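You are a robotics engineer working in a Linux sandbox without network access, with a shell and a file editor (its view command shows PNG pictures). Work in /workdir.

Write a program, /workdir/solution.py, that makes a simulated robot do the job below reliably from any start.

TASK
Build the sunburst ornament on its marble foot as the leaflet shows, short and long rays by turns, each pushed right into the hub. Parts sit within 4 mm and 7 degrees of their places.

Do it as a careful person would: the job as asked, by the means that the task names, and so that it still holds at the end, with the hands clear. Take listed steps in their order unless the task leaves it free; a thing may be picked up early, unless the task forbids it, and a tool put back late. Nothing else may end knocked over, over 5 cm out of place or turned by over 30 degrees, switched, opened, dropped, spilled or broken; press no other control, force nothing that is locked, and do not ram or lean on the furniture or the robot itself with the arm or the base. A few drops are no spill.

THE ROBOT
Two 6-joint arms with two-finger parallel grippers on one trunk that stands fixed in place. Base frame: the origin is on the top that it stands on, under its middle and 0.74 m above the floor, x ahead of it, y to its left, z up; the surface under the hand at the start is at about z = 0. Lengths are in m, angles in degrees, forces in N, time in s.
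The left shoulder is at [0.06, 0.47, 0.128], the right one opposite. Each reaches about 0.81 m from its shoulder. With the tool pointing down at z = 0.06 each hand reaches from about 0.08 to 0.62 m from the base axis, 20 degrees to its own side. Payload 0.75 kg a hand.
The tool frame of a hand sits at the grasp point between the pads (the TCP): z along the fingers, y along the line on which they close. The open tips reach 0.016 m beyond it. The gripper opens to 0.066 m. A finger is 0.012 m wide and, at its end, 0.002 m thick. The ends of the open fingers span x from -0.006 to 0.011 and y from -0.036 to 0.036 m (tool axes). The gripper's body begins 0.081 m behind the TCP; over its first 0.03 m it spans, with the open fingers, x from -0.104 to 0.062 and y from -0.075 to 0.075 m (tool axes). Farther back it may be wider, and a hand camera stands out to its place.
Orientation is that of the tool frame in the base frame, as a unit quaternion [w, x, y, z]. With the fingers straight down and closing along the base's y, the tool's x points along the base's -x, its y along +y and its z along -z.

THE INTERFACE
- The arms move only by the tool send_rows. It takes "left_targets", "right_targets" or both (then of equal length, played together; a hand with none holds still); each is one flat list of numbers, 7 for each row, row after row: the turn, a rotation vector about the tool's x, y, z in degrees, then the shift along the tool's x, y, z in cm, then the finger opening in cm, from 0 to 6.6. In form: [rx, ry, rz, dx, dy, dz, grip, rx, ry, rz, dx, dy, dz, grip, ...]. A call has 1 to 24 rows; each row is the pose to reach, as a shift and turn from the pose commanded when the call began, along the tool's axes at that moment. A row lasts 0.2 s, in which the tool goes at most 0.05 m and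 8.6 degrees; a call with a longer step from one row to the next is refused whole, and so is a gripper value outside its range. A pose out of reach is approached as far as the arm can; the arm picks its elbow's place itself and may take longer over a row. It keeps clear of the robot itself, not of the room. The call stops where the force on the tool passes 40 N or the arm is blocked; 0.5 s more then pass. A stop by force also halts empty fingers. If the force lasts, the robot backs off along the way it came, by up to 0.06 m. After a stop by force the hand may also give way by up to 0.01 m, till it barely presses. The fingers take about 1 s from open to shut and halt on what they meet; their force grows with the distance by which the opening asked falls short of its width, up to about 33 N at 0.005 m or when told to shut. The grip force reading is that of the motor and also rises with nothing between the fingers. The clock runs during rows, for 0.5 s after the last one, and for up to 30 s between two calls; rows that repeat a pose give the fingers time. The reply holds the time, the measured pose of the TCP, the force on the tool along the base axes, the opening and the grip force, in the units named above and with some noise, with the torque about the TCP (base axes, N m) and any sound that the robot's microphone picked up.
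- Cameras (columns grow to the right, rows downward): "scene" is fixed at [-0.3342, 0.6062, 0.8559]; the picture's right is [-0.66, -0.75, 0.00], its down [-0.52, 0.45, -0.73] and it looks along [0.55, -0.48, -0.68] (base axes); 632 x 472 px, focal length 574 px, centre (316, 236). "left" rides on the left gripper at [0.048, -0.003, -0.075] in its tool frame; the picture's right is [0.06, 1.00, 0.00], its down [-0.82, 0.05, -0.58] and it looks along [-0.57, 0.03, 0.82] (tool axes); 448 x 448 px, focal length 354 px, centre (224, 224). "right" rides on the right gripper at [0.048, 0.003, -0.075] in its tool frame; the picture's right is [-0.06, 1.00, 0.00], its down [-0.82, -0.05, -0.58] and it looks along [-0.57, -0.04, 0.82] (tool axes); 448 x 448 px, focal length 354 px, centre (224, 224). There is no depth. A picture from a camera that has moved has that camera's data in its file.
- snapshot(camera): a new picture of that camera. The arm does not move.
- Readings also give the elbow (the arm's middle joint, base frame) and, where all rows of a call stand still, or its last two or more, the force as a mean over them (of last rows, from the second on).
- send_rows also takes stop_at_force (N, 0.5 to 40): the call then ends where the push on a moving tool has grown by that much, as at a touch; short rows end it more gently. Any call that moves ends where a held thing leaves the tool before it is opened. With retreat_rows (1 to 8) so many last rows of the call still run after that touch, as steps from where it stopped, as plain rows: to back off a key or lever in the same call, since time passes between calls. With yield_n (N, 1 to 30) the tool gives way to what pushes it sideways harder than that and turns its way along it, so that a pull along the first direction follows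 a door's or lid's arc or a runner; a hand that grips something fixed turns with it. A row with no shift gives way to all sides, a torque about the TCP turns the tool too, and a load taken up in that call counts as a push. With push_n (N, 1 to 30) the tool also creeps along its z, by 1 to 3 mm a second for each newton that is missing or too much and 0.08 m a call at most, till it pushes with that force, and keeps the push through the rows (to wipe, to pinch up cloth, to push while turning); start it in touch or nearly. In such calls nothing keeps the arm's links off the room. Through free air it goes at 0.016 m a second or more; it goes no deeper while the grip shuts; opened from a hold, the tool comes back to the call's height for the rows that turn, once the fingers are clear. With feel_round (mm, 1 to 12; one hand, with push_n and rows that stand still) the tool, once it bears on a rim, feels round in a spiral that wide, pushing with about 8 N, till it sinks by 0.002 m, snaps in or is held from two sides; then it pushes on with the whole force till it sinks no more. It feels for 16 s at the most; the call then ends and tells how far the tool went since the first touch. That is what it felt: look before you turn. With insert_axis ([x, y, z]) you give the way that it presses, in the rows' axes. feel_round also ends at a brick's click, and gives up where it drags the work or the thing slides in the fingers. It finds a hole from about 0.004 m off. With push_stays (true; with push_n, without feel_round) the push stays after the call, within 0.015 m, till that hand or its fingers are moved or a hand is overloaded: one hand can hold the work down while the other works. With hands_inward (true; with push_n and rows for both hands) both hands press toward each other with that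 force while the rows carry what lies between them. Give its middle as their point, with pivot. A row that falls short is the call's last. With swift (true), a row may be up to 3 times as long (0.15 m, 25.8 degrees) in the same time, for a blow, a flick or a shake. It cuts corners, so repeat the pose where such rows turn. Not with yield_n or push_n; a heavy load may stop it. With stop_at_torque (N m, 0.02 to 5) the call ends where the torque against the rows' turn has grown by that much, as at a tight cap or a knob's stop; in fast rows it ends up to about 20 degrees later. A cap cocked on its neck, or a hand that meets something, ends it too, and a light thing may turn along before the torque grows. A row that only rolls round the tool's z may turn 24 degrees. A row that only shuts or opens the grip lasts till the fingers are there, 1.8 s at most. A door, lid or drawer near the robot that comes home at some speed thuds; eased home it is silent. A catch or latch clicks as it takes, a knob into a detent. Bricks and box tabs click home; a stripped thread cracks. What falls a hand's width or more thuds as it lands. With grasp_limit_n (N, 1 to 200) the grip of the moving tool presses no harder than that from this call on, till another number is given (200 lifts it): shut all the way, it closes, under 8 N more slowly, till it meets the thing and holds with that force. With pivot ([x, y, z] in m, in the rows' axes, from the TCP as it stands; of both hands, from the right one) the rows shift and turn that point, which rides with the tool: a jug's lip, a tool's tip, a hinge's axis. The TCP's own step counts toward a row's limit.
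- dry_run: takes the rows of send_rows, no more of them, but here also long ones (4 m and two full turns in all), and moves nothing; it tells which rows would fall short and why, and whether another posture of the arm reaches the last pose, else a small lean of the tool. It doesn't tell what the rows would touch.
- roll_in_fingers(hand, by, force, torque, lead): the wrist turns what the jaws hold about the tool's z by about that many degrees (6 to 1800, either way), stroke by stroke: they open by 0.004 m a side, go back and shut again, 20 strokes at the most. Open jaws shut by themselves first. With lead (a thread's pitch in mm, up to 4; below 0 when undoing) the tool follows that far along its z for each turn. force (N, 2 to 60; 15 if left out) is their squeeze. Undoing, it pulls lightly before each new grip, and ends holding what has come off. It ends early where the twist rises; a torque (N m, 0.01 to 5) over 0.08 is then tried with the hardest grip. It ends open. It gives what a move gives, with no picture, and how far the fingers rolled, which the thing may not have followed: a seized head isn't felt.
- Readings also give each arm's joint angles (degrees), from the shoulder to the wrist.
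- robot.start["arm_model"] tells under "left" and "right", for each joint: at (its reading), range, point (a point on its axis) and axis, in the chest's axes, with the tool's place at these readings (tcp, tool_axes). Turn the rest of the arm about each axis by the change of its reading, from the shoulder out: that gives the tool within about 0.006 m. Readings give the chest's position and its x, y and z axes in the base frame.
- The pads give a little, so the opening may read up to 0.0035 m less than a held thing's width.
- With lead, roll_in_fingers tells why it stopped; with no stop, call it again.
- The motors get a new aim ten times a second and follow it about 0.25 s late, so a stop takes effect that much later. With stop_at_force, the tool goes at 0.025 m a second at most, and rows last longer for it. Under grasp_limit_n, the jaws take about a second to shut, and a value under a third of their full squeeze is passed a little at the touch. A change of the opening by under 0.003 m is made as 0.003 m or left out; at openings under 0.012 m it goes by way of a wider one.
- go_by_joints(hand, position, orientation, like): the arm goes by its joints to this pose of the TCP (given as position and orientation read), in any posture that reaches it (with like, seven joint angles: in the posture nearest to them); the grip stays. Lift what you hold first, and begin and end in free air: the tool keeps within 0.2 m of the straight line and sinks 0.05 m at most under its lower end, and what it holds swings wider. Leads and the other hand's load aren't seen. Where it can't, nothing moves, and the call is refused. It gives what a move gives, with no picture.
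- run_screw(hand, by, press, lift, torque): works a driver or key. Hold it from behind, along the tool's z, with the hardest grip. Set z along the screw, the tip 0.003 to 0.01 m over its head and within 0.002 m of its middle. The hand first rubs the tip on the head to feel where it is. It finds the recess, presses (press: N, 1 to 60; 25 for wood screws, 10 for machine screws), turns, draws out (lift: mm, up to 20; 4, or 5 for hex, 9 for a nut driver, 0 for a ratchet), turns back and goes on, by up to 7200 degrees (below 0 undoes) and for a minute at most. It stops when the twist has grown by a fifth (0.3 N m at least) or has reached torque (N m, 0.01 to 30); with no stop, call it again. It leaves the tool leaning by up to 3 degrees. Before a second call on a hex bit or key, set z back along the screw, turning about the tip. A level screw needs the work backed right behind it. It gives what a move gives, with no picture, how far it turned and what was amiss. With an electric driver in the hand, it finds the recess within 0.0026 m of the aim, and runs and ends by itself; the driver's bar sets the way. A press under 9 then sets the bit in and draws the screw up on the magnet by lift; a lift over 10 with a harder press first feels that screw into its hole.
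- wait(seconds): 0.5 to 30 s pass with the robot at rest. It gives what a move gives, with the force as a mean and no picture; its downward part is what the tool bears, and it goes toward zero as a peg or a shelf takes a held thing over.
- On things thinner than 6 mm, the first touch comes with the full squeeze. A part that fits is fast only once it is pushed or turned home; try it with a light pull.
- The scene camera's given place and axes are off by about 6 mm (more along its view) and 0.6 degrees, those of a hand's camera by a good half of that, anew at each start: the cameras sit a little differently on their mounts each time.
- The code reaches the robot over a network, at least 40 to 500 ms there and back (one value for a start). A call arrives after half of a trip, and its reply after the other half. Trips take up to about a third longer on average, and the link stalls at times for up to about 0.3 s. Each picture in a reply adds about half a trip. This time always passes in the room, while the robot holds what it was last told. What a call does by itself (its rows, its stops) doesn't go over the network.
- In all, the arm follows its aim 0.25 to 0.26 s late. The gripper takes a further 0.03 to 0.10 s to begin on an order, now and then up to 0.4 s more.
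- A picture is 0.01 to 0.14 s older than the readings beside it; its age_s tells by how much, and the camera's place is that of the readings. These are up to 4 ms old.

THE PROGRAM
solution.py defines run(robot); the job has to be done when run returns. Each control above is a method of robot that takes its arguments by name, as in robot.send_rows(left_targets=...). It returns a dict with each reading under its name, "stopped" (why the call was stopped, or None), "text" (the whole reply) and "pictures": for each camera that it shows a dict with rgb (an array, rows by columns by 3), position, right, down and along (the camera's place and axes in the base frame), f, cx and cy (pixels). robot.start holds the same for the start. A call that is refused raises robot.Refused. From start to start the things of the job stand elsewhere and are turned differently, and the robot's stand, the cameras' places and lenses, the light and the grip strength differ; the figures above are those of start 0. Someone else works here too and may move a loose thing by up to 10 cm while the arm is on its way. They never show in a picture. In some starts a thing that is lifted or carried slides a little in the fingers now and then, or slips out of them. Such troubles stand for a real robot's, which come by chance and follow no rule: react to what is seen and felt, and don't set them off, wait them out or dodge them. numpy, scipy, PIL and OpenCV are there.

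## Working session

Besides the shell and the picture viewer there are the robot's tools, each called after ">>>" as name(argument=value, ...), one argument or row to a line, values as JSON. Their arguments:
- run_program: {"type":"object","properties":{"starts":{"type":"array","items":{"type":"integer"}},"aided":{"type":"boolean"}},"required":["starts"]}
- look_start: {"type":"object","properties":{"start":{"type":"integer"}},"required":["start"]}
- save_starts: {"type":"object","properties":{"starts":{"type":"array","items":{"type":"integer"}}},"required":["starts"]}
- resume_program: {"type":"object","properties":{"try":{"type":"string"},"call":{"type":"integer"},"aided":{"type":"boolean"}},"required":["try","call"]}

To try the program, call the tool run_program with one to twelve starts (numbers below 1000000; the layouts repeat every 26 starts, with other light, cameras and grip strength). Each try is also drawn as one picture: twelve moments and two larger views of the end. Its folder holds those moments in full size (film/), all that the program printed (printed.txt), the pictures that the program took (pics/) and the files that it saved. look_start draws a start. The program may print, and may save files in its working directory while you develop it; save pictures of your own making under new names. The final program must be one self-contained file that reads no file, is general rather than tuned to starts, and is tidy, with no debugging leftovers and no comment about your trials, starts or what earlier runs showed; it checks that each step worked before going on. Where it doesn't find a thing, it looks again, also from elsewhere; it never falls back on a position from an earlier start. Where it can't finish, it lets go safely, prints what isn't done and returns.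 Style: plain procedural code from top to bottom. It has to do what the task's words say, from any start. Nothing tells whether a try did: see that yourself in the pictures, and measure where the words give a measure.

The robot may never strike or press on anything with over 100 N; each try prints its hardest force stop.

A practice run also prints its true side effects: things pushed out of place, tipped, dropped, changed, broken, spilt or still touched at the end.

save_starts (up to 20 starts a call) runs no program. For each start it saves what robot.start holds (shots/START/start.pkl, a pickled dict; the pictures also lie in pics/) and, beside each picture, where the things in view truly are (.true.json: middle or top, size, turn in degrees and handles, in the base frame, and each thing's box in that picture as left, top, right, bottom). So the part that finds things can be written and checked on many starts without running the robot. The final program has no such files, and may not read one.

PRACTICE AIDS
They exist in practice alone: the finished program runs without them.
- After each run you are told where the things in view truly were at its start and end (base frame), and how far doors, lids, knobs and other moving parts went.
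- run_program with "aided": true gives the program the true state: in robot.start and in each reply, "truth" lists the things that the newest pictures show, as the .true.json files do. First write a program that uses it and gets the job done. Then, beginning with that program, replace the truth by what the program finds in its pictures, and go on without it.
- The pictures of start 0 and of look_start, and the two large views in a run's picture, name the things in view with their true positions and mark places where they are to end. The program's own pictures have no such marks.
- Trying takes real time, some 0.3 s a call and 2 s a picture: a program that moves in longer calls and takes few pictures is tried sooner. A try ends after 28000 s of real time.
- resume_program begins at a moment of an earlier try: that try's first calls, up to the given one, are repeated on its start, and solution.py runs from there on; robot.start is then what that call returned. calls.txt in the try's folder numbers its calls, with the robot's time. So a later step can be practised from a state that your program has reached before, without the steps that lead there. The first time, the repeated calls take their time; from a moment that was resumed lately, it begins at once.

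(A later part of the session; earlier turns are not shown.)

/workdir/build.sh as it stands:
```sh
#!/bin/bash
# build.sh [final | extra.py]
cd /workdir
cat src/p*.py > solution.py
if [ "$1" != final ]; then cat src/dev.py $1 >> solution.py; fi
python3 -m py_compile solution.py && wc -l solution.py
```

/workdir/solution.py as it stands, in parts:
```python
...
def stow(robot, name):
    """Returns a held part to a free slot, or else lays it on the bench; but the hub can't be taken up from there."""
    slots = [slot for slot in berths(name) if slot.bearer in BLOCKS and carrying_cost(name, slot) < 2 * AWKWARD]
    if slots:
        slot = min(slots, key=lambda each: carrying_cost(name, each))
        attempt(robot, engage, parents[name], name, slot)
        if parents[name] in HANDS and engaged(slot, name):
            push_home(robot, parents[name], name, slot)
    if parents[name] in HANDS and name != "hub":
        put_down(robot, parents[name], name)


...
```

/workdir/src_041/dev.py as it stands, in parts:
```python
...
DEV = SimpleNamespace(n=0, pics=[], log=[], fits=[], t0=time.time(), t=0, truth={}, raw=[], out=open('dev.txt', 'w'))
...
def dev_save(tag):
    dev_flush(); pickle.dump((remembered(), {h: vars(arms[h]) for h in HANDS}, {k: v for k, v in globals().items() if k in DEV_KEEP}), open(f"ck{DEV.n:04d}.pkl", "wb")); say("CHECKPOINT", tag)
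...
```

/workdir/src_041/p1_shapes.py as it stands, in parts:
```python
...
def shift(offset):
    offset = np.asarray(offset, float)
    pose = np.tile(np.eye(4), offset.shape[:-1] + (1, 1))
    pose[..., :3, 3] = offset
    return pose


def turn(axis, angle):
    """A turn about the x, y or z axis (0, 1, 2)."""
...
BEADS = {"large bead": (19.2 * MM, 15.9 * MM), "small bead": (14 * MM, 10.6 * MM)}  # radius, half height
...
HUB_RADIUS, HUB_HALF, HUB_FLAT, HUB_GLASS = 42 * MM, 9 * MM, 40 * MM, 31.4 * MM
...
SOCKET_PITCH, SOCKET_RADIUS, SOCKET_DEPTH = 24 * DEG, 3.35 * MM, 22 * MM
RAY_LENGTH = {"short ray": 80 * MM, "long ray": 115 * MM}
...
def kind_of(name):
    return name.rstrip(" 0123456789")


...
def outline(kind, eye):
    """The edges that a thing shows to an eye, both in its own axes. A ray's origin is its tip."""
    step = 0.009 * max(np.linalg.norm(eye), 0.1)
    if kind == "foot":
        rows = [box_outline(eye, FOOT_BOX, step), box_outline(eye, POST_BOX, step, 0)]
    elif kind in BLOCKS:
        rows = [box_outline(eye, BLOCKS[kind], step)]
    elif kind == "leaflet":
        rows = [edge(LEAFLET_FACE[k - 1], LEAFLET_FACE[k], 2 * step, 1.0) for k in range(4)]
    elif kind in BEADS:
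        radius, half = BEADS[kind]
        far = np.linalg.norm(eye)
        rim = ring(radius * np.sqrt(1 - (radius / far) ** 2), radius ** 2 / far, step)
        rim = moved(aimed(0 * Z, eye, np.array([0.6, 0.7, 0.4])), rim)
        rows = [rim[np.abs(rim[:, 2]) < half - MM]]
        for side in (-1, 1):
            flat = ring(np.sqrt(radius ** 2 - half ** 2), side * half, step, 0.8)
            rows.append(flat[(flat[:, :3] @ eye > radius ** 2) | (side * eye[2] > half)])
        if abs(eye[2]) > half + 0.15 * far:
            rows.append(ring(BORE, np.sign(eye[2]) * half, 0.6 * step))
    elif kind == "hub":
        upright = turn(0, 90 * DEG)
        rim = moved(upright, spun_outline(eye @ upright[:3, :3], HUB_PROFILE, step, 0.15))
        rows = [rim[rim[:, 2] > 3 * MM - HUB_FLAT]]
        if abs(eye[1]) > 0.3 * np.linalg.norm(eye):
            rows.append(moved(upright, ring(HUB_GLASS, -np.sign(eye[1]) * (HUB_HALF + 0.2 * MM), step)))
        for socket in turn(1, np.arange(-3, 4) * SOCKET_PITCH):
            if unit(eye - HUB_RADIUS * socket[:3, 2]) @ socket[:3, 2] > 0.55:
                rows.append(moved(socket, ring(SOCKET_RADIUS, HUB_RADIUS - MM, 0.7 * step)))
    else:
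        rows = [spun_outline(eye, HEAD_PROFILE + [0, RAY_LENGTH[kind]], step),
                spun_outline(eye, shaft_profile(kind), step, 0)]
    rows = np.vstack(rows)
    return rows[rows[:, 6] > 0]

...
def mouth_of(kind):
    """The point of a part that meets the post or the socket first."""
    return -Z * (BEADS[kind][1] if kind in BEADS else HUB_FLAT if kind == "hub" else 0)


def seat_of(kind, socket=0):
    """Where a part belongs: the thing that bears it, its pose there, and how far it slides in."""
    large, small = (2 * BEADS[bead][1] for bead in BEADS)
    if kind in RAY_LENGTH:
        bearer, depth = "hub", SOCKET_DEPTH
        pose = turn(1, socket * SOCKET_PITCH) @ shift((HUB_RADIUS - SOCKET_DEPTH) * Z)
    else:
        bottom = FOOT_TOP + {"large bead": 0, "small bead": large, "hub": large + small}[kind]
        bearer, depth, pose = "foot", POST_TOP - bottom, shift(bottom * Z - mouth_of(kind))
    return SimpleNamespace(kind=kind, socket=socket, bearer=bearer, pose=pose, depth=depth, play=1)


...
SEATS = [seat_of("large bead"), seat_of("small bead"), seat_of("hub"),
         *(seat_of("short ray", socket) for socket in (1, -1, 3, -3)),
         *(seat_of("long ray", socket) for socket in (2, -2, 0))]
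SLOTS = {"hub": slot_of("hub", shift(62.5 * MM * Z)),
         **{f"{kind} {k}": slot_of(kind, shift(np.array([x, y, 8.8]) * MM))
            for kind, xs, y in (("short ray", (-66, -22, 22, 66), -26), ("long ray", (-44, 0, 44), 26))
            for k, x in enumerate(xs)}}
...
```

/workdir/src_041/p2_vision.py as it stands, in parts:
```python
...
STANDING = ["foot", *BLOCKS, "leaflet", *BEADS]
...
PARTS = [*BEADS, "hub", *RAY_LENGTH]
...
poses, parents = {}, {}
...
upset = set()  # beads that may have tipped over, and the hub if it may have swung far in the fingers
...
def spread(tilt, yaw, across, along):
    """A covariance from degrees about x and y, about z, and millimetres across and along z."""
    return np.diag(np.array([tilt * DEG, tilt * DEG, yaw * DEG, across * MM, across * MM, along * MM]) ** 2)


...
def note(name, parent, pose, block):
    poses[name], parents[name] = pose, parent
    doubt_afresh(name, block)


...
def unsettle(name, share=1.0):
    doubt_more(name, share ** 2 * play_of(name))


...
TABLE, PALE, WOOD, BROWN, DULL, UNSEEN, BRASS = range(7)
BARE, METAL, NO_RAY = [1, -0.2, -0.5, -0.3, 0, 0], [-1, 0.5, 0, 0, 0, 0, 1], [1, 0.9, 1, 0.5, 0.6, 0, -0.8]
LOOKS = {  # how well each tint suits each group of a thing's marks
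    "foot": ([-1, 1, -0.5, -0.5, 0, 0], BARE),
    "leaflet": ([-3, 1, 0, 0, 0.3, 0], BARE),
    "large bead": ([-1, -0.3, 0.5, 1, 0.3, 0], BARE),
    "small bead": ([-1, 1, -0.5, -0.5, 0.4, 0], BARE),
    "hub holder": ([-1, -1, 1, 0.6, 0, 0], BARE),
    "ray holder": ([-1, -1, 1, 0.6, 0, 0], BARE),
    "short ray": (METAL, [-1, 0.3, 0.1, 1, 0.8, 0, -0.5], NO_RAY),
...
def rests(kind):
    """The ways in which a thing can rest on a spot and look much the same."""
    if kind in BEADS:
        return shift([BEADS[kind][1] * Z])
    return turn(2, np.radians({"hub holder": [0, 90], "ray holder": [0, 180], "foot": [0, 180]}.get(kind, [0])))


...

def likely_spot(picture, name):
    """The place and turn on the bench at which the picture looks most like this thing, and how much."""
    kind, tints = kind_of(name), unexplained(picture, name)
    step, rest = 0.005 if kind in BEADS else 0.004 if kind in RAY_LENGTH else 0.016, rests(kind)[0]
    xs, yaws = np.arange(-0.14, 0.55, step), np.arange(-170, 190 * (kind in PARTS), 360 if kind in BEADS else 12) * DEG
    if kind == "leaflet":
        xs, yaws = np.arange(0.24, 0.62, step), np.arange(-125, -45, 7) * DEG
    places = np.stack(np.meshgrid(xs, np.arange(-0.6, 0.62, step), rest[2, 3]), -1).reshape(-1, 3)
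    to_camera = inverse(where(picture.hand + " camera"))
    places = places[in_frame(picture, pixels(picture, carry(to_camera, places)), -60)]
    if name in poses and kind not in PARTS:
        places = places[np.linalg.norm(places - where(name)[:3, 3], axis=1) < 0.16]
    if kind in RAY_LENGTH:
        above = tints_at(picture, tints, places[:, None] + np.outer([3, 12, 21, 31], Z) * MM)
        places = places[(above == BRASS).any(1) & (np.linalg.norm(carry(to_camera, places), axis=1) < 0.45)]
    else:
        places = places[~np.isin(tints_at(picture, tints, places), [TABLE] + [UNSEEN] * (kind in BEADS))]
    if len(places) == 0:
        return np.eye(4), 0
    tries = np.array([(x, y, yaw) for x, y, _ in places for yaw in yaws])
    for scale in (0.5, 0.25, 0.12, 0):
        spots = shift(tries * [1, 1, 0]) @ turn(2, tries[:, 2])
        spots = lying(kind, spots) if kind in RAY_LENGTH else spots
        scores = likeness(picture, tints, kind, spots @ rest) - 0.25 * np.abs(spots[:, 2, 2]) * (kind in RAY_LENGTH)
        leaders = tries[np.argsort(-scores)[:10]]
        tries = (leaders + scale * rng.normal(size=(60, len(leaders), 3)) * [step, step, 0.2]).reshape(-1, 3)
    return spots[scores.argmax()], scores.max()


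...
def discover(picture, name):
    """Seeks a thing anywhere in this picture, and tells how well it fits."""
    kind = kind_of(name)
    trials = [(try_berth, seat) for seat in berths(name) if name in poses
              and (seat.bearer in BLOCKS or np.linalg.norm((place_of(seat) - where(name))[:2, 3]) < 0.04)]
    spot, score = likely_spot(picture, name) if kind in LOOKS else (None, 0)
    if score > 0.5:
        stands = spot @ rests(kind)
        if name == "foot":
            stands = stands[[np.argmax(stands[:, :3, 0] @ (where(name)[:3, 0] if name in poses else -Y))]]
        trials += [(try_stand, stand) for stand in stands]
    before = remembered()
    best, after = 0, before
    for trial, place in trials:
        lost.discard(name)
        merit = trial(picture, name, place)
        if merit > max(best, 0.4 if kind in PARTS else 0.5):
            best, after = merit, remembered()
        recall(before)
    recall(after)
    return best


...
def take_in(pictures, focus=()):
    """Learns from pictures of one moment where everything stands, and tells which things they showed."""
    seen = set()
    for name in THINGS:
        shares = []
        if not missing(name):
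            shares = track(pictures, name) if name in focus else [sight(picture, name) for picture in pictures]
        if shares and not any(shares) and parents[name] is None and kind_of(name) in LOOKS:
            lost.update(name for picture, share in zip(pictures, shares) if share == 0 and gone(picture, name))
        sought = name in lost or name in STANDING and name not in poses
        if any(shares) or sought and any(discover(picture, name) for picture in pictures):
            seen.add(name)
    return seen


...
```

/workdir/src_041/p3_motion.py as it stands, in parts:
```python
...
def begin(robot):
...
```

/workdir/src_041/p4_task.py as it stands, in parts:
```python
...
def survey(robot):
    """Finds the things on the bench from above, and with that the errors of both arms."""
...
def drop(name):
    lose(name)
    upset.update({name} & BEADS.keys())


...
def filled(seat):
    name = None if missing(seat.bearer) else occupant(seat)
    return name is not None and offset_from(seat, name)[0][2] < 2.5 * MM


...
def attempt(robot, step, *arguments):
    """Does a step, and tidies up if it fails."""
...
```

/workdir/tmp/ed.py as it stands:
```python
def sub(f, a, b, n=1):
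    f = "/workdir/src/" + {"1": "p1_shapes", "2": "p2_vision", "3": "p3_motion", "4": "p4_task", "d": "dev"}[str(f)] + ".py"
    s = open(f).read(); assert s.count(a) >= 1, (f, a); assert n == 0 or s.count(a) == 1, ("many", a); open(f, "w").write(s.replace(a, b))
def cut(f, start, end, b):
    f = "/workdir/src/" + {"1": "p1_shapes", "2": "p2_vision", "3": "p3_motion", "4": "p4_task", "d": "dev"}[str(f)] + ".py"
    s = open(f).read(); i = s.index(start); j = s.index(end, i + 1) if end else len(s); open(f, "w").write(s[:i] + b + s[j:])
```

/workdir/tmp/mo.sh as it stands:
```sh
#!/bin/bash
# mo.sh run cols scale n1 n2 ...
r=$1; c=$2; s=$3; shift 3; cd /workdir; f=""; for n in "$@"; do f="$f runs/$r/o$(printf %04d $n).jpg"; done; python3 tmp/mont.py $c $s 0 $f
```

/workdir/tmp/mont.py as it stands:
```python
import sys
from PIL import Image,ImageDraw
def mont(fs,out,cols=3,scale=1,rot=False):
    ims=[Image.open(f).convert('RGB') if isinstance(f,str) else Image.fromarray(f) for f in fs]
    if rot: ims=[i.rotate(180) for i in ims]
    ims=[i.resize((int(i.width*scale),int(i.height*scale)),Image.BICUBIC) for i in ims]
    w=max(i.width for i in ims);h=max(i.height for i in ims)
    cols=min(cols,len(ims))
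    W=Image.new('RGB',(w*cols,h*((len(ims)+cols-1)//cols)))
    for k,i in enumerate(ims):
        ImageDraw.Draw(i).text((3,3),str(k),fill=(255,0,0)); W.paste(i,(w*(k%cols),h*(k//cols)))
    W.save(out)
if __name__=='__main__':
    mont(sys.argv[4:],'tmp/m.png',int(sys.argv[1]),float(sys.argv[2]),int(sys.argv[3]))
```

View /workdir/tmp/m.png

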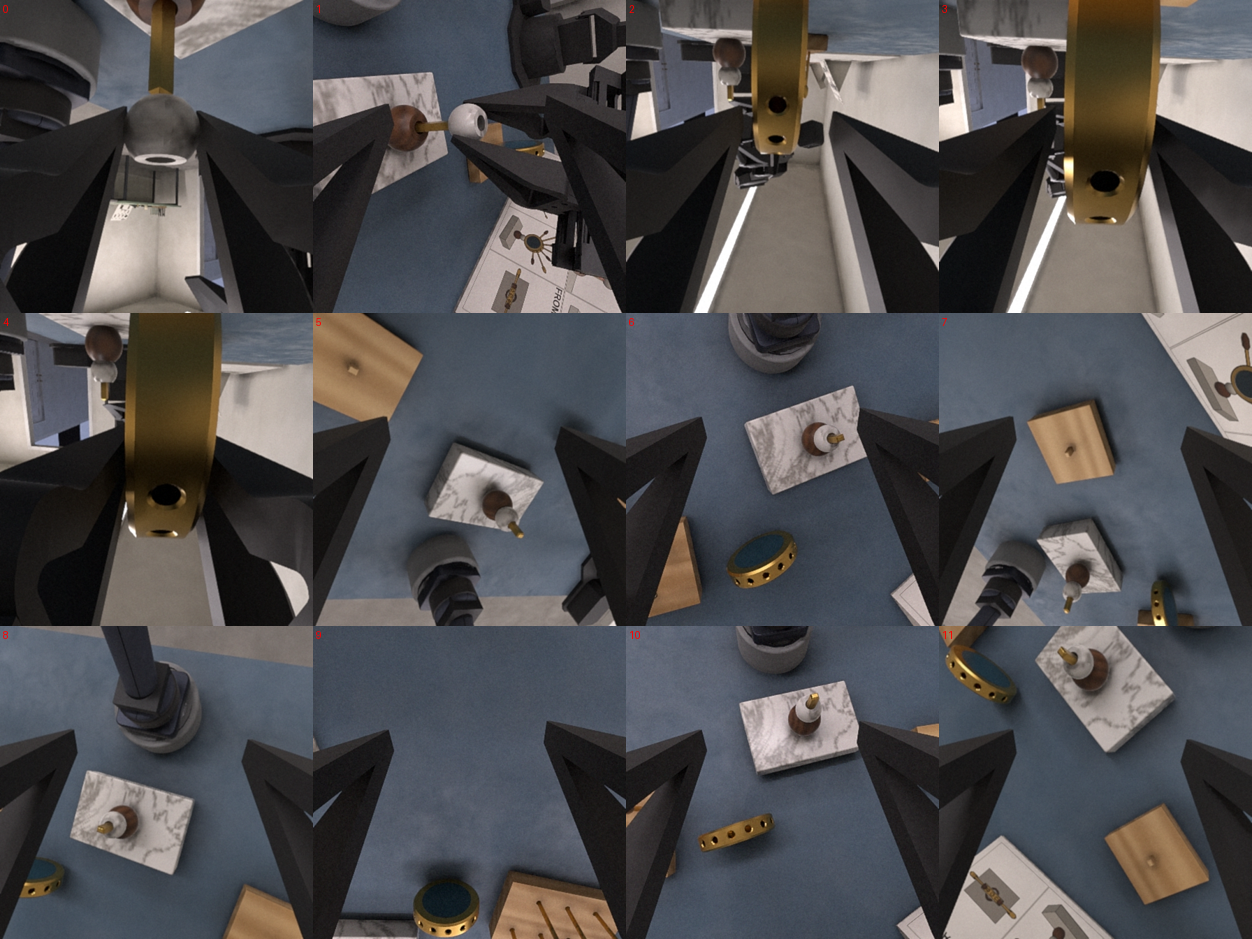

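```bash
cd /workdir/tmp; python3 - <<'E'
from ed import *
sub(2,'''    "hub holder": ([-1, -1, 1, 0.6, 0, 0], BARE),
''','''    "hub": ([-1, 0.2, 1, 1, 0.3, 0], BARE),
    "hub holder": ([-1, -1, 1, 0.6, 0, 0], BARE),
''')
sub(2,'''    if kind in BEADS:
        return shift([BEADS[kind][1] * Z])
''','''    if kind in (*BEADS, "hub"):
        return shift([-mouth_of(kind)])
''')
sub(2,'''    if kind in RAY_LENGTH:
        length = RAY_LENGTH[kind]
        shaft =''','''    if kind == "hub":
        rim = HUB_RADIUS * turn(1, np.arange(-2.5, 3) * SOCKET_PITCH)[:, :3, 2]
        beside = np.vstack([rim + 0.019 * Y, rim - 0.019 * Y, 0.055 * X, -0.055 * X])
        return np.vstack([rim + 0.005 * Y, rim - 0.005 * Y]), beside
    if kind in RAY_LENGTH:
        length = RAY_LENGTH[kind]
        shaft =''')
sub(2,'''    step, rest = 0.005 if kind in BEADS else 0.004 if kind in RAY_LENGTH else 0.016, rests(kind)[0]
''','''    step, rest = 0.004 if kind in RAY_LENGTH else 0.005 if kind in PARTS else 0.016, rests(kind)[0]
''')
sub(2,'''    places = np.stack(np.meshgrid(xs, np.arange(-0.6, 0.62, step), rest[2, 3]), -1).reshape(-1, 3)
''','''    height = rest[2, 3] + HUB_RADIUS * (kind == "hub")
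    places = np.stack(np.meshgrid(xs, np.arange(-0.6, 0.62, step), height), -1).reshape(-1, 3)
''')
sub(2,'''[TABLE] + [UNSEEN] * (kind in BEADS))]''','''[TABLE] + [UNSEEN] * (kind in PARTS))]''')
sub(2,'''likely_spot(picture, name) if kind in LOOKS else (None, 0)''','''likely_spot(picture, name)''')
sub(2,''' and parents[name] is None and kind_of(name) in LOOKS:''',''' and parents[name] is None:''')
sub(4,'''    upset.update({name} & BEADS.keys())
''','''    upset.update({name} & {*BEADS, "hub"})
''')
E
grep -n "upset" ../src/p*.py; cat > x_hub.py <<'E'
def dev_main(robot):
    DEV.last = robot.start
    begin(robot)
    for seat in SEATS[:2]:
        STANDING.remove(seat.kind)
    survey(robot)
    for seat in SEATS[:2]:
        STANDING.append(seat.kind); note(seat.kind, "foot", seat.pose, 0); unsettle(seat.kind)
    note("hub", None, shift([0.2, 0.1, 0.15]), spread(1, 1, 1, 1)); drop("hub")
    dev_save("dropped")
    for _ in range(2):
        if not filled(SEATS[2]): attempt(robot, fill, SEATS[2])
E
cd ..; ./build.sh tmp/x_hub.py
```

```text
../src/p2_vision.py:15:upset = set()  # beads that may have tipped over, and the hub if it may have swung far in the fingers
../src/p2_vision.py:423:            for angle, side in product(range(4, 29 if name in upset else 9, 4), (-1, 1)):
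../src/p2_vision.py:425:        elif name in BEADS and parents[name] != "foot" and (name in upset or missed):
../src/p2_vision.py:626:    support = track([picture], name)[0] if name in upset else sight(picture, name)
../src/p2_vision.py:631:    if name not in upset or poses[name][2, 2] > 0.95:
../src/p4_task.py:76:    upset.update({name} & {*BEADS, "hub"})
../src/p4_task.py:608:        upset.update({name} & {"hub"})
2489 solution.py
```

>>> resume_program(
  try="041_start113",
  call=128,
)

```text
start 113: the program ran to its end; ended at 405 s after 52 calls; force stops 0; side effects: none; picture: runs/042_start113/film.png
truly, at the start (base frame, m): large bead middle [0.062, 0.174, 0.016], turned 18.0 degrees; small bead middle [0.15, 0.322, 0.011], turned 56.0 degrees; round hub middle [0.219, 0.193, 0.064], turned -95.0 degrees; short ray middle [0.195, -0.203, 0.049], turned -101.0 degrees; long ray middle [0.24, -0.236, 0.066], turned -101.0 degrees; short ray middle [0.187, -0.246, 0.049], turned -101.0 degrees; long ray middle [0.231, -0.277, 0.066], turned -101.0 degrees; short ray middle [0.178, -0.289, 0.049], turned -101.0 degrees; long ray middle [0.227, -0.322, 0.066], turned -101.0 degrees; short ray middle [0.17, -0.333, 0.049], turned -101.0 degrees; marble foot middle [0.14, 0.0, 0.053], turned -90.0 degrees; hub holder middle [0.219, 0.193, 0.019], turned -95.0 degrees; ray holder middle [0.208, -0.273, 0.014], turned -101.0 degrees; leaflet middle [0.441, 0.281, 0.133], turned -73.0 degrees
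truly, at the end (base frame, m): large bead middle [0.14, -0.001, 0.049], turned 12.0 degrees; small bead middle [0.14, -0.001, 0.075], turned 84.0 degrees; round hub middle [0.246, -0.107, 0.041], turned -87.0 degrees; short ray middle [0.195, -0.203, 0.049], turned -101.0 degrees; long ray middle [0.24, -0.236, 0.066], turned -101.0 degrees; short ray middle [0.187, -0.246, 0.049], turned -101.0 degrees; long ray middle [0.231, -0.277, 0.066], turned -101.0 degrees; short ray middle [0.178, -0.289, 0.049], turned -101.0 degrees; long ray middle [0.227, -0.322, 0.066], turned -101.0 degrees; short ray middle [0.17, -0.333, 0.049], turned -101.0 degrees; marble foot middle [0.14, 0.0, 0.053], turned -90.0 degrees; ray holder middle [0.208, -0.273, 0.014], turned -101.0 degrees; hub holder middle [0.219, 0.193, 0.019], turned -95.0 degrees; leaflet middle [0.441, 0.281, 0.133], turned -73.0 degrees
no hub is in reach
no hub is in reach
```

```bash
cd /workdir; cut -c1-220 runs/042_start113/dev.txt | sed -n 1,110p | grep -vE "short ray|long ray"; ls runs/042_start113/*.pkl
```

```text
[7 t261 r269] go move_to_view left [-66. -17.  95.  11. 110.  63.] cost 1.4 best 1.4 of 38
[8 t261 r274] pic 8 left foot:0.60/5 <discover foot 0.60> hubH:0.90/0 hub:0.07/1 hubH:0.59/2 hub:0.15/6 <discover hub holder 0.00> <discover ray holder 0.00> <discover leaflet 0.00>
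[10 t267 r278] go move_to_view left [-58. -16. 102.  -4.  72. 120.] cost 1.1 best 1.1 of 48
[11 t267 r284] pic 11 left foot:0.67/2 hubH:0.84/1 hub:0.08/4 hubH:0.47/4 hub:0.06/4 <discover hub holder 0.00> rH:0.68/0 sr3:0.12/1 lr1:0.25/3 lr2:0.20/6 rH:0.64/1 sr0:0.11/6 sr1:0.09/0 <discover ray holder 0.00> <disco
[15 t288 r302] go move_to_view left [ -50.  -16.   66.   -6.  114. -104.] cost 2.4 best 2.4 of 11
[16 t288 r307] pic 16 left hubH:0.96/1 hub:0.14/4 hubH:0.60/1 hub:0.08/0 <discover hub holder 0.00> rH:0.63/0 sr0:0.09/2 lr0:0.14/3 lr1:0.11/7 rH:0.63/0 sr2:0.12/1 sr3:0.08/1 lr2:0.14/1 <discover ray holder 0.00> leaflet
[18 t296 r313] go move_to_view left [ -37.    0.   99.  -40.   94. -127.] cost 1.0 best 1.0 of 89
[19 t296 r317] pic 19 left hubH:0.91/1 hub:0.14/1 hubH:0.65/1 hub:0.05/0 <discover hub holder 0.00> <discover ray holder 0.00>
[23 t310 r330] go move_to_view right [ 65.  -7.  90.  -2. 118. -23.] cost 1.1 best 1.1 of 113
[24 t310 r337] pic 24 right foot:0.72/2 hubH:0.65/1 hub:0.09/3 hubH:0.57/3 hub:0.06/2 <discover hub holder 0.00> rH:0.91/0 sr0:0.70/2 sr1:0.84/0 sr2:0.84/1 sr3:0.72/1 lr0:0.48/2 lr1:0.49/1 lr2:0.44/2 rH:0.88/0 sr0:0.12/6
[26 t318 r344] go move_to_view right [ 53.   7.  79.  13.  99. -60.] cost 0.9 best 0.9 of 121
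[27 t318 r347] pic 27 right foot:0.63/4 hubH:0.88/0 hub:0.05/1 hubH:0.86/1 hub:0.04/0 <discover hub holder 0.00>
[29 t324 r352] go move_to_view right [ 30. -23. 120.  30.  91. -13.] cost 1.2 best 1.2 of 112
[30 t324 r370]    foot on None [141.24  -0.23   0.05] rot [  0.02   0.01 -90.08]
[30 t324 r370]    ray holder on None [ 208.94 -273.17   -0.03] rot [  -0.01   -0.01 -101.13]
[30 t324 r370]    leaflet on None [443.87 284.24   0.07] rot [ -0.02   0.   -72.73]
[30 t324 r370]    left [ 0.23 -0.13  0.02  0.02  0.24  0.69] +- [0.41 0.51 0.56 0.28 0.48 0.48] cam [ 0.08 -1.69  2.81] rot [ 0.16 -0.29 -0.19]
[30 t324 r370]    right [ 0.4   0.98 -0.64 -1.75  0.33 -1.32] +- [0.38 0.31 0.29 0.18 0.26 0.44] cam [ 0.66  2.64 -5.22] rot [-0.17  0.08 -0.03]
[30 t324 r370] pic 30 right foot:0.77/5 hubH:0.85/1 hubH:0.84/1 <discover hub holder 0.00> rH:0.96/1 leaflet:0.88/1 sr0:0.66/3 sr1:0.64/2 sr2:0.62/4 lr0:0.63/3 lr1:0.66/1 foot:0.81/1 hubH:0.84/2 hubH:0.83/1 <discover hub
[30 t324 r370] CHECKPOINT survey
[30 t324 r370] CHECKPOINT dropped
[30 t324 r370] SEARCH hub
[33 t347 r387] go move_to_view left [-43.   4.  93. -38.  85. -95.] cost 1.4 best 1.4 of 131
[34 t347 r393] pic 34 left foot:0.77/1 hubH:0.82/1 hub:0.07/2 hubH:0.72/3 hub:0.10/1 <discover hub holder 0.00> largebead:0.70/7 hub:0.24/7 hub:0.21/8 hub:0.18/7 <discover hub 0.00>
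[37 t359 r408] go move_to_view right [59.  5. 93. 39. 82. 67.] cost 8.2 best 8.2 of 84
[38 t359 r413] ROOM ['hub'] 18 False 2s
[38 t359 r413] CONFIRM hub
[38 t359 r413] pic 38 right foot:0.82/2 <discover hub holder 0.00> largebead:0.83/2 smallbead:0.63/2 hub:0.49/3 hub:0.49/3 hub:0.49/3 <discover hub 0.49>
[40 t367 r420] go move_to_view right [ 64.  13.  83.   6.  79. 135.] cost 3.0 best 3.0 of 35
[41 t367 r425] pic 41 right foot:0.82/1 <discover hub holder 0.00> rH:0.82/7 hub:0.32/2 hub:0.36/4 hub:0.36/1 sr0:0.76/1 sr1:0.76/0 lr0:0.75/0 lr1:0.63/0
[44 t379 r435] go move_to_view right [63. -3. 98. -2. 86. -7.] cost 1.3 best 1.3 of 32
[45 t379 r441] pic 45 right hubH:0.88/2 hub:0.06/0 hubH:0.85/2 hub:0.05/1 <discover hub holder 0.00> rH:0.96/2 leaflet:0.92/1 hub:0.30/0 hub:0.31/0 hub:0.32/0 sr0:0.93/0
[47 t390 r450] go move_to_view left [ -56.   22.   78.  -42.   54. -127.] cost 3.1 best 3.1 of 4
[48 t390 r454] pic 48 left foot:0.78/8 <discover hub holder 0.00> rH:0.80/2 hub:0.37/1 hub:0.39/0 hub:0.37/0 sr0:0.78/2
[48 t390 r454] TROUBLE Failed('no hub is in reach') lost set()
[48 t390 r454] CHECKPOINT recovered
[48 t390 r456] ROOM ['hub'] 18 False 2s
[48 t390 r456] CONFIRM hub
[51 t404 r469] go move_to_view right [ 38.  29.  64.  39. 101. 118.] cost 2.2 best 2.2 of 4
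[52 t404 r473] pic 52 right foot:0.82/3 <discover hub holder 0.00> rH:0.81/1 hub:0.52/2 hub:0.57/2 hub:0.56/2 sr0:0.83/2 sr1:0.82/1 sr2:0.81/1 sr3:0.55/0 lr0:0.69/1 lr1:0.75/1 lr2:0.66/0
[52 t404 r473] TROUBLE Failed('no hub is in reach') lost set()
[52 t404 r473] CHECKPOINT recovered
[52 t404 r473]    foot on None [140.87  -1.47   0.03] rot [  0.02  -0.   -90.09]
[52 t404 r473]    ray holder on None [ 208.58 -274.44   -0.02] rot [  -0.04   -0.02 -101.16]
[52 t404 r473]    leaflet on None [444.75 282.93   0.07] rot [ -0.03   0.01 -72.71]
[52 t404 r473]    large bead on foot [ 0.47  0.03 49.56] rot [-0.04  0.03  0.  ]
[52 t404 r473]    small bead on foot [ 0.1  -0.26 74.38] rot [-0.25 -1.23 -0.  ]
[52 t404 r473]    hub on None [ 247.39 -109.38   40.04] rot [  0.06   0.04 -86.92]
[52 t404 r473]    left [-0.01  0.25 -0.65  0.17  0.42  0.36] +- [0.32 0.3  0.26 0.13 0.15 0.35] cam [-0.91 -2.22  4.3 ] rot [ 0.2  -0.35 -0.15]
[52 t404 r473]    right [ 0.36  0.74 -0.15 -1.67  0.19 -1.4 ] +- [0.32 0.16 0.06 0.04 0.05 0.34] cam [ 0.62  3.16 -6.32] rot [-0.22  0.13  0.  ]
[52 t404 r473] END
runs/042_start113/ck0030.pkl
runs/042_start113/ck0048.pkl
runs/042_start113/ck0052.pkl
runs/042_start113/log.pkl
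runs/042_start113/raw.pkl
```

```bash
cd /workdir; tmp/mo.sh 042_start113 3 0.55 34 38 41 45 48 52; grep -hoE " hub:[0-9.]+/[0-9]+" runs/040_start88/dev.txt | head -30 | tr '\n' ' '
```

```text
 hub:0.69/0  hub:0.12/2  hub:0.69/0  hub:0.61/3  hub:0.60/1  hub:0.68/1  hub:0.55/0  hub:0.64/0  hub:0.62/1  hub:0.62/5  hub:0.69/1  hub:0.60/0  hub:0.71/9  hub:0.74/4  hub:0.73/4  hub:0.65/9  hub:0.67/3  hub:0.67/4  hub:0.67/0  hub:0.67/0  hub:0.66/0  hub:0.66/1  hub:0.66/1  hub:0.60/4  hub:0.67/0  hub:0.67/0  hub:0.67/0  hub:0.65/7  hub:0.68/0  hub:0.65/7 
```

View /workdir/tmp/m.png

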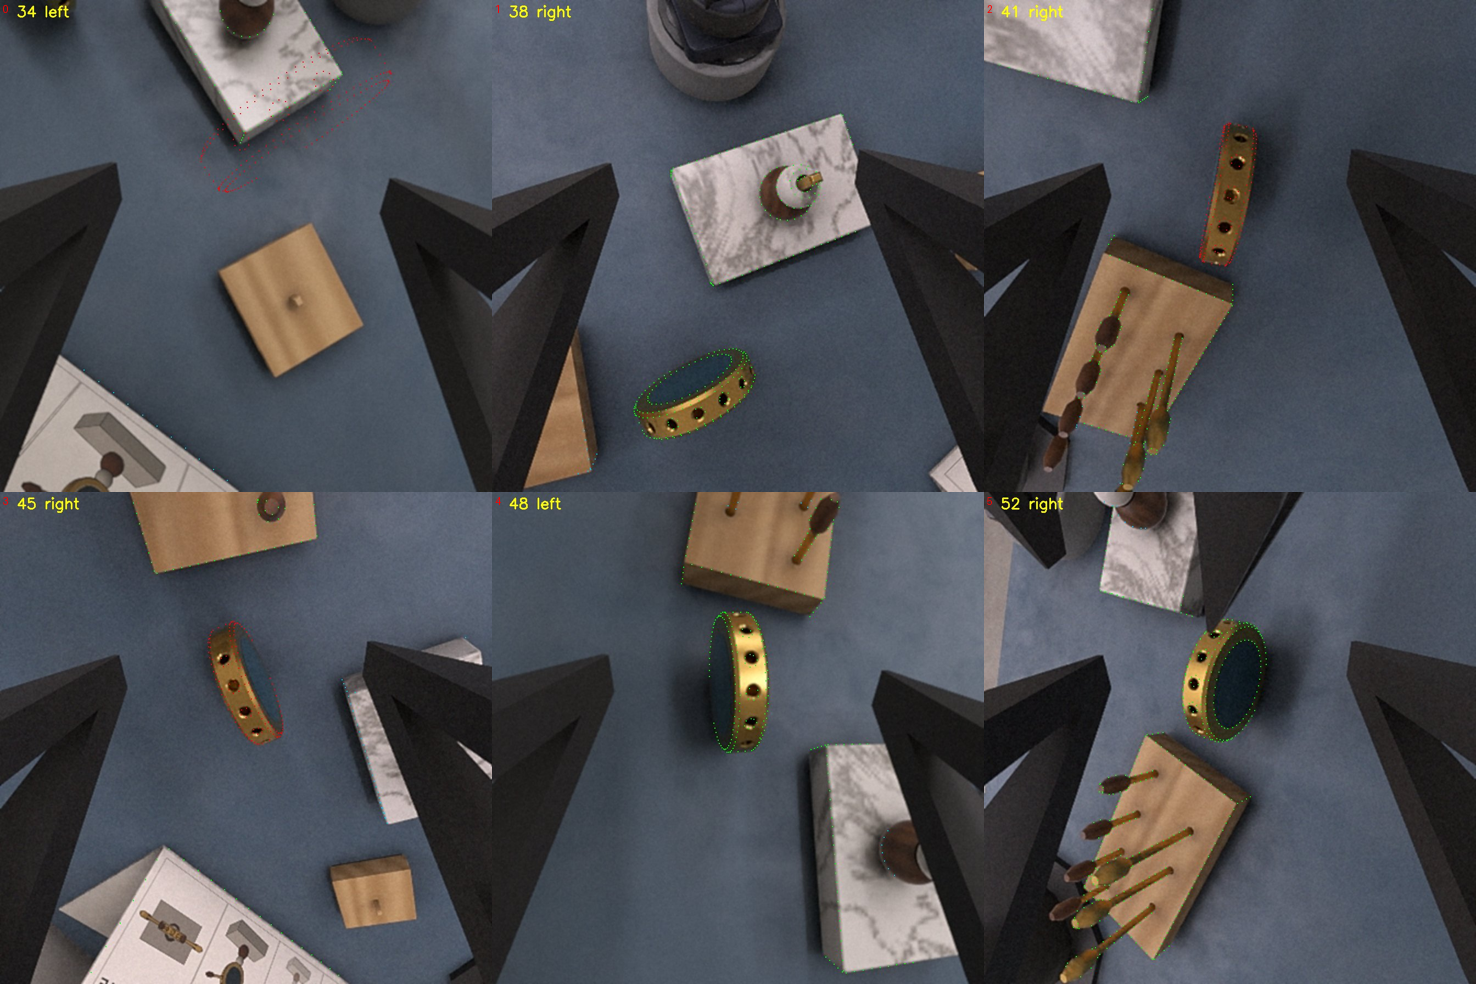

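```bash
cd /workdir; python3 - <<'E'
s=open('tmp/x_hub.py').read()
s=s.replace("    survey(robot)\n","    slot = SLOTS.pop('hub'); survey(robot); SLOTS['hub'] = slot\n")
open('tmp/x_hub.py','w').write(s)
E
./build.sh tmp/x_hub.py
```

```text
2489 solution.py
```

>>> resume_program(
  try="041_start113",
  call=128,
)

```text
start 113: the program ran to its end; ended at 734 s after 129 calls; force stops 0; side effects: none; picture: runs/043_start113/film.png
truly, at the start (base frame, m): large bead middle [0.062, 0.174, 0.016], turned 18.0 degrees; small bead middle [0.15, 0.322, 0.011], turned 56.0 degrees; round hub middle [0.219, 0.193, 0.064], turned -95.0 degrees; short ray middle [0.195, -0.203, 0.049], turned -101.0 degrees; long ray middle [0.24, -0.236, 0.066], turned -101.0 degrees; short ray middle [0.187, -0.246, 0.049], turned -101.0 degrees; long ray middle [0.231, -0.277, 0.066], turned -101.0 degrees; short ray middle [0.178, -0.289, 0.049], turned -101.0 degrees; long ray middle [0.227, -0.322, 0.066], turned -101.0 degrees; short ray middle [0.17, -0.333, 0.049], turned -101.0 degrees; marble foot middle [0.14, 0.0, 0.053], turned -90.0 degrees; hub holder middle [0.219, 0.193, 0.019], turned -95.0 degrees; ray holder middle [0.208, -0.273, 0.014], turned -101.0 degrees; leaflet middle [0.441, 0.281, 0.133], turned -73.0 degrees
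truly, at the end (base frame, m): large bead middle [0.14, -0.001, 0.048], turned 12.0 degrees; small bead middle [0.14, 0.0, 0.075], turned 84.0 degrees; round hub middle [0.14, -0.001, 0.126], turned -90.0 degrees; short ray middle [0.195, -0.203, 0.049], turned -101.0 degrees; long ray middle [0.24, -0.236, 0.066], turned -101.0 degrees; short ray middle [0.187, -0.246, 0.049], turned -101.0 degrees; short ray middle [0.178, -0.289, 0.049], turned -101.0 degrees; short ray middle [0.17, -0.333, 0.049], turned -101.0 degrees; marble foot middle [0.14, 0.0, 0.053], turned -90.0 degrees; hub holder middle [0.219, 0.193, 0.019], turned -95.0 degrees; ray holder middle [0.208, -0.273, 0.014], turned -101.0 degrees; leaflet middle [0.441, 0.281, 0.133], turned -73.0 degrees
the hub doesn't go in
```

```bash
cd /workdir; r=$(ls -d runs/*_start113 | tail -1); cut -c1-200 $r/dev.txt | grep -vE "short ray|long ray" | sed -n '/CHECKPOINT dropped/,$p' | head -70
```

```text
[28 t301 r70] CHECKPOINT dropped
[28 t301 r70] SEARCH hub
[32 t319 r85] go move_to_view left [-70.  15.  65. -13. 110. -68.] cost 3.4 best 3.4 of 146
[33 t319 r89] pic 33 left foot:0.85/2 hubH:0.73/1 leaflet:0.96/2 largebead:0.77/6 smallbead:0.58/2 hub:0.09/2 hub:0.09/1 hub:0.18/9 <discover hub 0.00>
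[36 t331 r100] go move_to_view right [ 61.  -6. 105.  36.  67.  83.] cost 5.8 best 5.8 of 144
[37 t331 r104] PICK hub left skew 0
[37 t331 r105] pic 37 right foot:0.85/5 hubH:0.76/0 rH:0.82/1 largebead:0.83/1 smallbead:0.59/3 hub:0.51/3 hub:0.51/3 hub:0.51/2 <discover hub 0.51> sr0:0.74/0
[38 t336 r109] grip left 34 -> 34.0 mm 0.1 N
[40 t342 r113] go approach left [ -64.   24.  109. -126.   27.  -41.] cost 7.2 best 7.2 of 143
[41 t342 r116] pic 41 left rH:0.77/5 hub:0.43/17 hub:0.38/2 hub:0.38/2 sr0:0.70/0
[44 t351 r124] creep 3 calls; miss [-0.42  0.31 -0.89] rot [-0.08  0.2  -0.07]
[45 t351 r127] pic 45 left rH:0.76/7 hub:0.38/2 hub:0.40/1 hub:0.43/0 sr0:0.73/1
[46 t355 r130] grip left 0 -> 17.6 mm 22.3 N
[48 t356 r138] pic 48 left rH:0.78/9 hub:0.45/1 hub:0.45/1 hub:0.46/0 hub:0.46/1 hub:0.46/4 hub:0.46/5 hub:0.32/1 hub:0.30/1 hub:0.30/1 hub:0.31/1 hub:0.45/5 hub:0.46/4 hub:0.46/1 hub:0.45/1 hub:0.44/
[48 t356 r138]   in hand pad [-0.32  0.01 30.21] lean 69 roll 1 w 17.6
[48 t356 r138] INSERT hub left
[50 t366 r148]    mouth [-4.27 -1.58 35.53] (entry 20) tilt 1.2 +-0.47 F [-1.2, 2.6, 0.1] off [ 0.45  0.3  -0.47 -0.92  1.18  0.99] w 17.6
[50 t366 r148] go engage left [ -74.   -5.  127. -123.   19.  -50.] cost 2.3 best 2.3 of 1
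[52 t370 r152] go move_to_view right [ 48.  36.  94.  81. 100.  22.] cost 3.1 best 3.1 of 53
[54 t370 r173] pic 53 left rH:0.82/3 hub:0.55/0 hub:0.55/0 hub:0.55/8 hub:0.55/0 hub:0.55/9 hub:0.55/6 hub:0.55/6 hub:0.38/0 hub:0.37/1 hub:0.38/3 hub:0.38/3 hub:0.37/1 hub:0.38/0 hub:0.55/6 hub:0.55/
[54 t370 r174] pic 54 right foot:0.82/1 largebead:0.74/0 smallbead:0.66/5 hub:0.63/7 hub:0.64/8 hub:0.67/1 hub:0.63/7 hub:0.68/0 hub:0.64/7 hub:0.63/8 hub:0.65/7 hub:0.62/6 hub:0.65/6 hub:0.61/6 hub:0
[54 t370 r174]    seen  [-4.74 -2.36 34.76] tilt 1.4 +-0.30
[55 t391 r190]    mouth [-2.64 -1.06 20.91] (entry 20) tilt 0.5 +-0.29 F [0.3, -0.4, 3.5] off [ 0.26  0.26 -0.4   0.23  0.57 -0.13] w 17.6
[56 t392 r193]    mouth [-1.62  1.13 20.53] (entry 20) tilt 0.3 +-0.29 F [0.2, -0.1, 3.6] off [-0.17 -0.07 -0.27  0.12 -0.01 -0.15] w 17.6
[57 t394 r195]    mouth [-0.16 -0.11 21.35] (entry 20) tilt 0.4 +-0.29 F [0.3, 0.6, 3.1] off [ 0.02 -0.18  0.13 -0.76  0.2   0.57] w 17.6
[57 t394 r195] creep 3 calls; miss [-1.59  0.09  0.46] rot [-0.09 -0.38  0.13]
[59 t394 r214] pic 58 left rH:0.81/2 hub:0.54/1 hub:0.54/0 hub:0.52/3 hub:0.54/0 hub:0.53/4 hub:0.54/8 hub:0.54/6 hub:0.38/1 hub:0.36/2 hub:0.36/1 hub:0.38/4 hub:0.36/0 hub:0.38/0 hub:0.54/7 hub:0.54/
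[59 t394 r214] pic 59 right foot:0.80/0 largebead:0.73/1 smallbead:0.73/2 hub:0.54/2 hub:0.55/2 hub:0.61/1 hub:0.56/3 hub:0.60/2 hub:0.56/2 hub:0.56/3 hub:0.58/2 hub:0.54/2 hub:0.57/2 hub:0.53/2 hub:0
[59 t394 r214]    seen  [-0.12 -0.15 21.36] tilt 0.4 +-0.24
[60 t413 r232]    mouth [ 2.6  -0.57 20.18] (entry 20) tilt 0.9 +-0.24 F [-0.4, -0.6, 7.6] off [-0.07  0.33  0.44 -1.07 -0.39  0.6 ] w 17.6
[61 t418 r239]    mouth [ 3.97 -0.23 19.93] (entry 20) tilt 1.0 +-0.24 F [-3.2, 8.8, 5.6] off [ 0.35  0.16  0.39  1.93 -0.08 -1.6 ] w 17.6
[62 t420 r241]    mouth [-0.4  -2.13 25.95] (entry 20) tilt 0.9 +-0.24 F [2.0, -3.4, -10.6] off [ 0.51 -0.33  0.15 -0.55  0.82  0.49] w 17.6
[64 t425 r249] go move_to_view right [ 68. -10. 146. 124.  34. -63.] cost 4.6 best 4.6 of 46
[66 t425 r269] pic 65 left rH:0.81/1 hub:0.40/10 hub:0.46/2 hub:0.47/3 hub:0.46/1 hub:0.36/1 hub:0.37/4 hub:0.47/3 hub:0.37/4 hub:0.47/9 hub:0.35/3 hub:0.36/3 hub:0.46/9 hub:0.37/3 hub:0.47/3 hub:0.37
[66 t425 r270] pic 66 right foot:0.76/2 foot:0.77/0 hubH:0.69/4 leaflet:0.87/3 largebead:0.73/1 smallbead:0.69/2 hub:0.52/3 hub:0.50/2 hub:0.53/2 hub:0.50/1 hub:0.53/1 hub:0.54/2 hub:0.51/3 hub:0.53/2
[66 t425 r270]    seen  [-6.42 -2.46 30.1 ] tilt 6.3 +-0.41
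[67 t446 r287]    mouth [ 0.75  0.81 22.12] (entry 20) tilt 0.3 +-0.41 F [0.6, -1.1, 4.2] off [ 0.01 -0.27  0.02  0.52 -0.26 -0.84] w 17.6
[68 t448 r290]    mouth [-0.49 -0.04 23.02] (entry 20) tilt 0.2 +-0.41 F [0.6, -0.1, 3.2] off [ 0.07  0.12 -0.03  0.02  0.26 -0.08] w 17.6
[68 t448 r290] creep 2 calls; miss [-0.11  0.05 -0.48] rot [ 0.06 -0.14  0.11]
[70 t448 r308] pic 69 left rH:0.83/0 hub:0.45/1 hub:0.45/0 hub:0.31/2 hub:0.45/0 hub:0.31/1 hub:0.45/8 hub:0.44/5 hub:0.31/0 hub:0.32/0 hub:0.31/1 hub:0.32/1 hub:0.32/0 hub:0.32/0 hub:0.44/6 hub:0.47/
[70 t448 r308] pic 70 right foot:0.80/0 hubH:0.68/1 leaflet:0.88/2 largebead:0.68/2 smallbead:0.66/1 hub:0.51/0 hub:0.52/1 hub:0.53/4 hub:0.52/1 hub:0.54/4 hub:0.52/1 hub:0.51/1 hub:0.57/1 hub:0.44/0 
[70 t448 r308]    seen  [-0.54 -0.06 23.01] tilt 0.2 +-0.34
[71 t466 r331]    mouth [ 2.02 -0.92 20.72] (entry 20) tilt 0.8 +-0.34 F [0.8, 0.7, 7.3] off [ 0.11  0.56  0.33 -0.24  0.02  0.43] w 17.6
[72 t472 r340]    mouth [ 3.05 -1.32 20.26] (entry 20) tilt 1.0 +-0.34 F [-2.2, 7.3, 3.0] off [ 0.2   0.29  0.32  0.35 -0.4  -0.07] w 17.6
[73 t473 r343]    mouth [-1.25 -1.92 25.58] (entry 20) tilt 0.9 +-0.34 F [0.9, -2.2, -13.2] off [ 0.18 -0.26 -0.05 -0.67  0.44  0.65] w 17.6
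[75 t479 r352] go move_to_view right [  55.   18.   93.   49.   73. -131.] cost 6.2 best 6.2 of 72
[77 t479 r370] pic 76 left rH:0.72/2 hub:0.47/5 hub:0.43/1 hub:0.41/3 hub:0.44/0 hub:0.46/3 hub:0.31/2 hub:0.47/2 hub:0.31/1 hub:0.41/9 hub:0.32/2 hub:0.31/1 hub:0.36/6 hub:0.31/1 hub:0.44/2 hub:0.38/
[77 t479 r370] pic 77 right foot:0.80/1 largebead:0.70/0 smallbead:0.69/1 hub:0.47/0 hub:0.45/0 hub:0.48/1 hub:0.46/0 hub:0.48/1 hub:0.47/0 hub:0.47/0 hub:0.47/1 hub:0.44/0 hub:0.48/0 hub:0.45/0 hub:0
[77 t479 r370]    seen  [-5.28 -1.86 28.52] tilt 4.5 +-0.41
[78 t497 r389]    mouth [ 0.4  -0.4  22.45] (entry 20) tilt 0.2 +-0.40 F [-0.2, 1.1, 1.5] off [ 0.13 -0.09  0.1   0.05  0.17 -0.17] w 17.6
[78 t497 r389] creep 1 calls; miss [-0.46  0.4   0.5 ] rot [-0.04 -0.14  0.17]
[80 t497 r410] pic 79 left rH:0.72/1 hub:0.40/0 hub:0.39/0 hub:0.38/1 hub:0.40/0 hub:0.42/1 hub:0.42/7 hub:0.39/7 hub:0.27/0 hub:0.27/0 hub:0.27/1 hub:0.26/1 hub:0.27/0 hub:0.28/1 hub:0.36/5 hub:0.39/
[80 t497 r410] pic 80 right foot:0.79/4 largebead:0.69/2 smallbead:0.70/2 hub:0.47/2 hub:0.48/2 hub:0.46/0 hub:0.49/1 hub:0.47/0 hub:0.48/2 hub:0.47/2 hub:0.50/2 hub:0.48/3 hub:0.50/1 hub:0.48/2 hub:0
[80 t497 r410]    seen  [ 0.27 -0.36 22.36] tilt 0.2 +-0.34
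[81 t518 r438]    mouth [ 2.38 -0.89 20.1 ] (entry 20) tilt 0.9 +-0.33 F [-0.3, 1.6, 7.8] off [ 0.21  0.39  0.23  0.4  -0.29 -0.2 ] w 17.6
[82 t523 r447]    mouth [ 3.48 -0.92 19.79] (entry 20) tilt 0.9 +-0.33 F [-0.8, 5.5, 2.6] off [ 0.16  0.19  0.55  0.14 -0.08  0.5 ] w 17.6
[83 t524 r450]    mouth [-0.73 -1.21 26.65] (entry 20) tilt 0.8 +-0.34 F [0.5, -2.2, -12.3] off [ 0.19 -0.17  0.06 -0.28  0.66  0.38] w 17.6
[83 t524 r450] TROUBLE Failed("the hub doesn't go in") lost set()
[83 t524 r450] CHECKPOINT recovered
[83 t524 r450] INSERT hub left
[88 t538 r472]    mouth [-1.22 -0.55 35.68] (entry 20) tilt 0.7 +-2.47 F [0.1, -1.8, -13.1] off [-0.04 -0.3  -0.12 -0.53  0.16  0.4 ] w 17.6
[88 t538 r472] go engage left [ -73.   -1.  132. -147.   33.  -25.] cost 1.1 best 1.1 of 1
[90 t544 r479] go move_to_view right [ 48.  37.  99.  85. 101.   6.] cost 3.3 best 3.3 of 57
[92 t544 r499] pic 91 left rH:0.76/0 hub:0.43/3 hub:0.44/1 hub:0.42/5 hub:0.44/0 hub:0.42/6 hub:0.36/10 hub:0.44/3 hub:0.29/1 hub:0.29/1 hub:0.29/2 hub:0.29/2 hub:0.30/3 hub:0.29/2 hub:0.42/2 hub:0.39
[92 t544 r499] pic 92 right foot:0.78/1 hubH:0.65/2 largebead:0.67/0 smallbead:0.66/1 hub:0.63/4 hub:0.62/4 hub:0.68/1 hub:0.62/4 hub:0.64/0 hub:0.58/4 hub:0.62/5 hub:0.63/3 hub:0.56/4 hub:0.64/4 hub:
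[92 t544 r499]    seen  [-3.91  0.39 38.89] tilt 3.4 +-0.30
[93 t564 r523]    mouth [-0.46 -0.43 23.21] (entry 20) tilt 0.2 +-0.29 F [0.4, -0.8, 4.1] off [-0.1   0.01 -0.18 -0.24 -0.45  0.03] w 17.6
[93 t564 r523] creep 1 calls; miss [ 0.14  0.43 -0.48] rot [-0.2   0.22  0.09]
[95 t564 r544] pic 94 left rH:0.72/1 hub:0.45/1 hub:0.46/0 hub:0.44/1 hub:0.46/0 hub:0.29/2 hub:0.46/8 hub:0.46/6 hub:0.31/1 hub:0.31/1 hub:0.31/3 hub:0.30/1 hub:0.30/1 hub:0.31/1 hub:0.46/7 hub:0.43/
[95 t564 r544] pic 95 right foot:0.79/1 hubH:0.65/0 largebead:0.67/1 smallbead:0.66/2 hub:0.54/1 hub:0.53/3 hub:0.55/0 hub:0.55/3 hub:0.57/1 hub:0.54/2 hub:0.54/3 hub:0.58/3 hub:0.49/3 hub:0.58/2 hub:
```

```bash
cd /workdir/tmp; python3 - <<'E'
from ed import *
sub(4,'''    upset.update({name} & {*BEADS, "hub"})
''','''    upset.update({name} & BEADS.keys())
''')
sub(4,'''or else lays it on the bench; but the hub can't be taken up from there."""''','''or else lays it on the bench; a lying hub could not be taken up again."""''')
E
cd ..; cp -r src src_044; ./build.sh final; awk 'length>120' solution.py | wc -l; grep -cE "DEV|pickle|open\(|truth" solution.py; diff -r src_041 src | grep -c '^[<>]'
```

```text
2312 solution.py
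0
0
22
```

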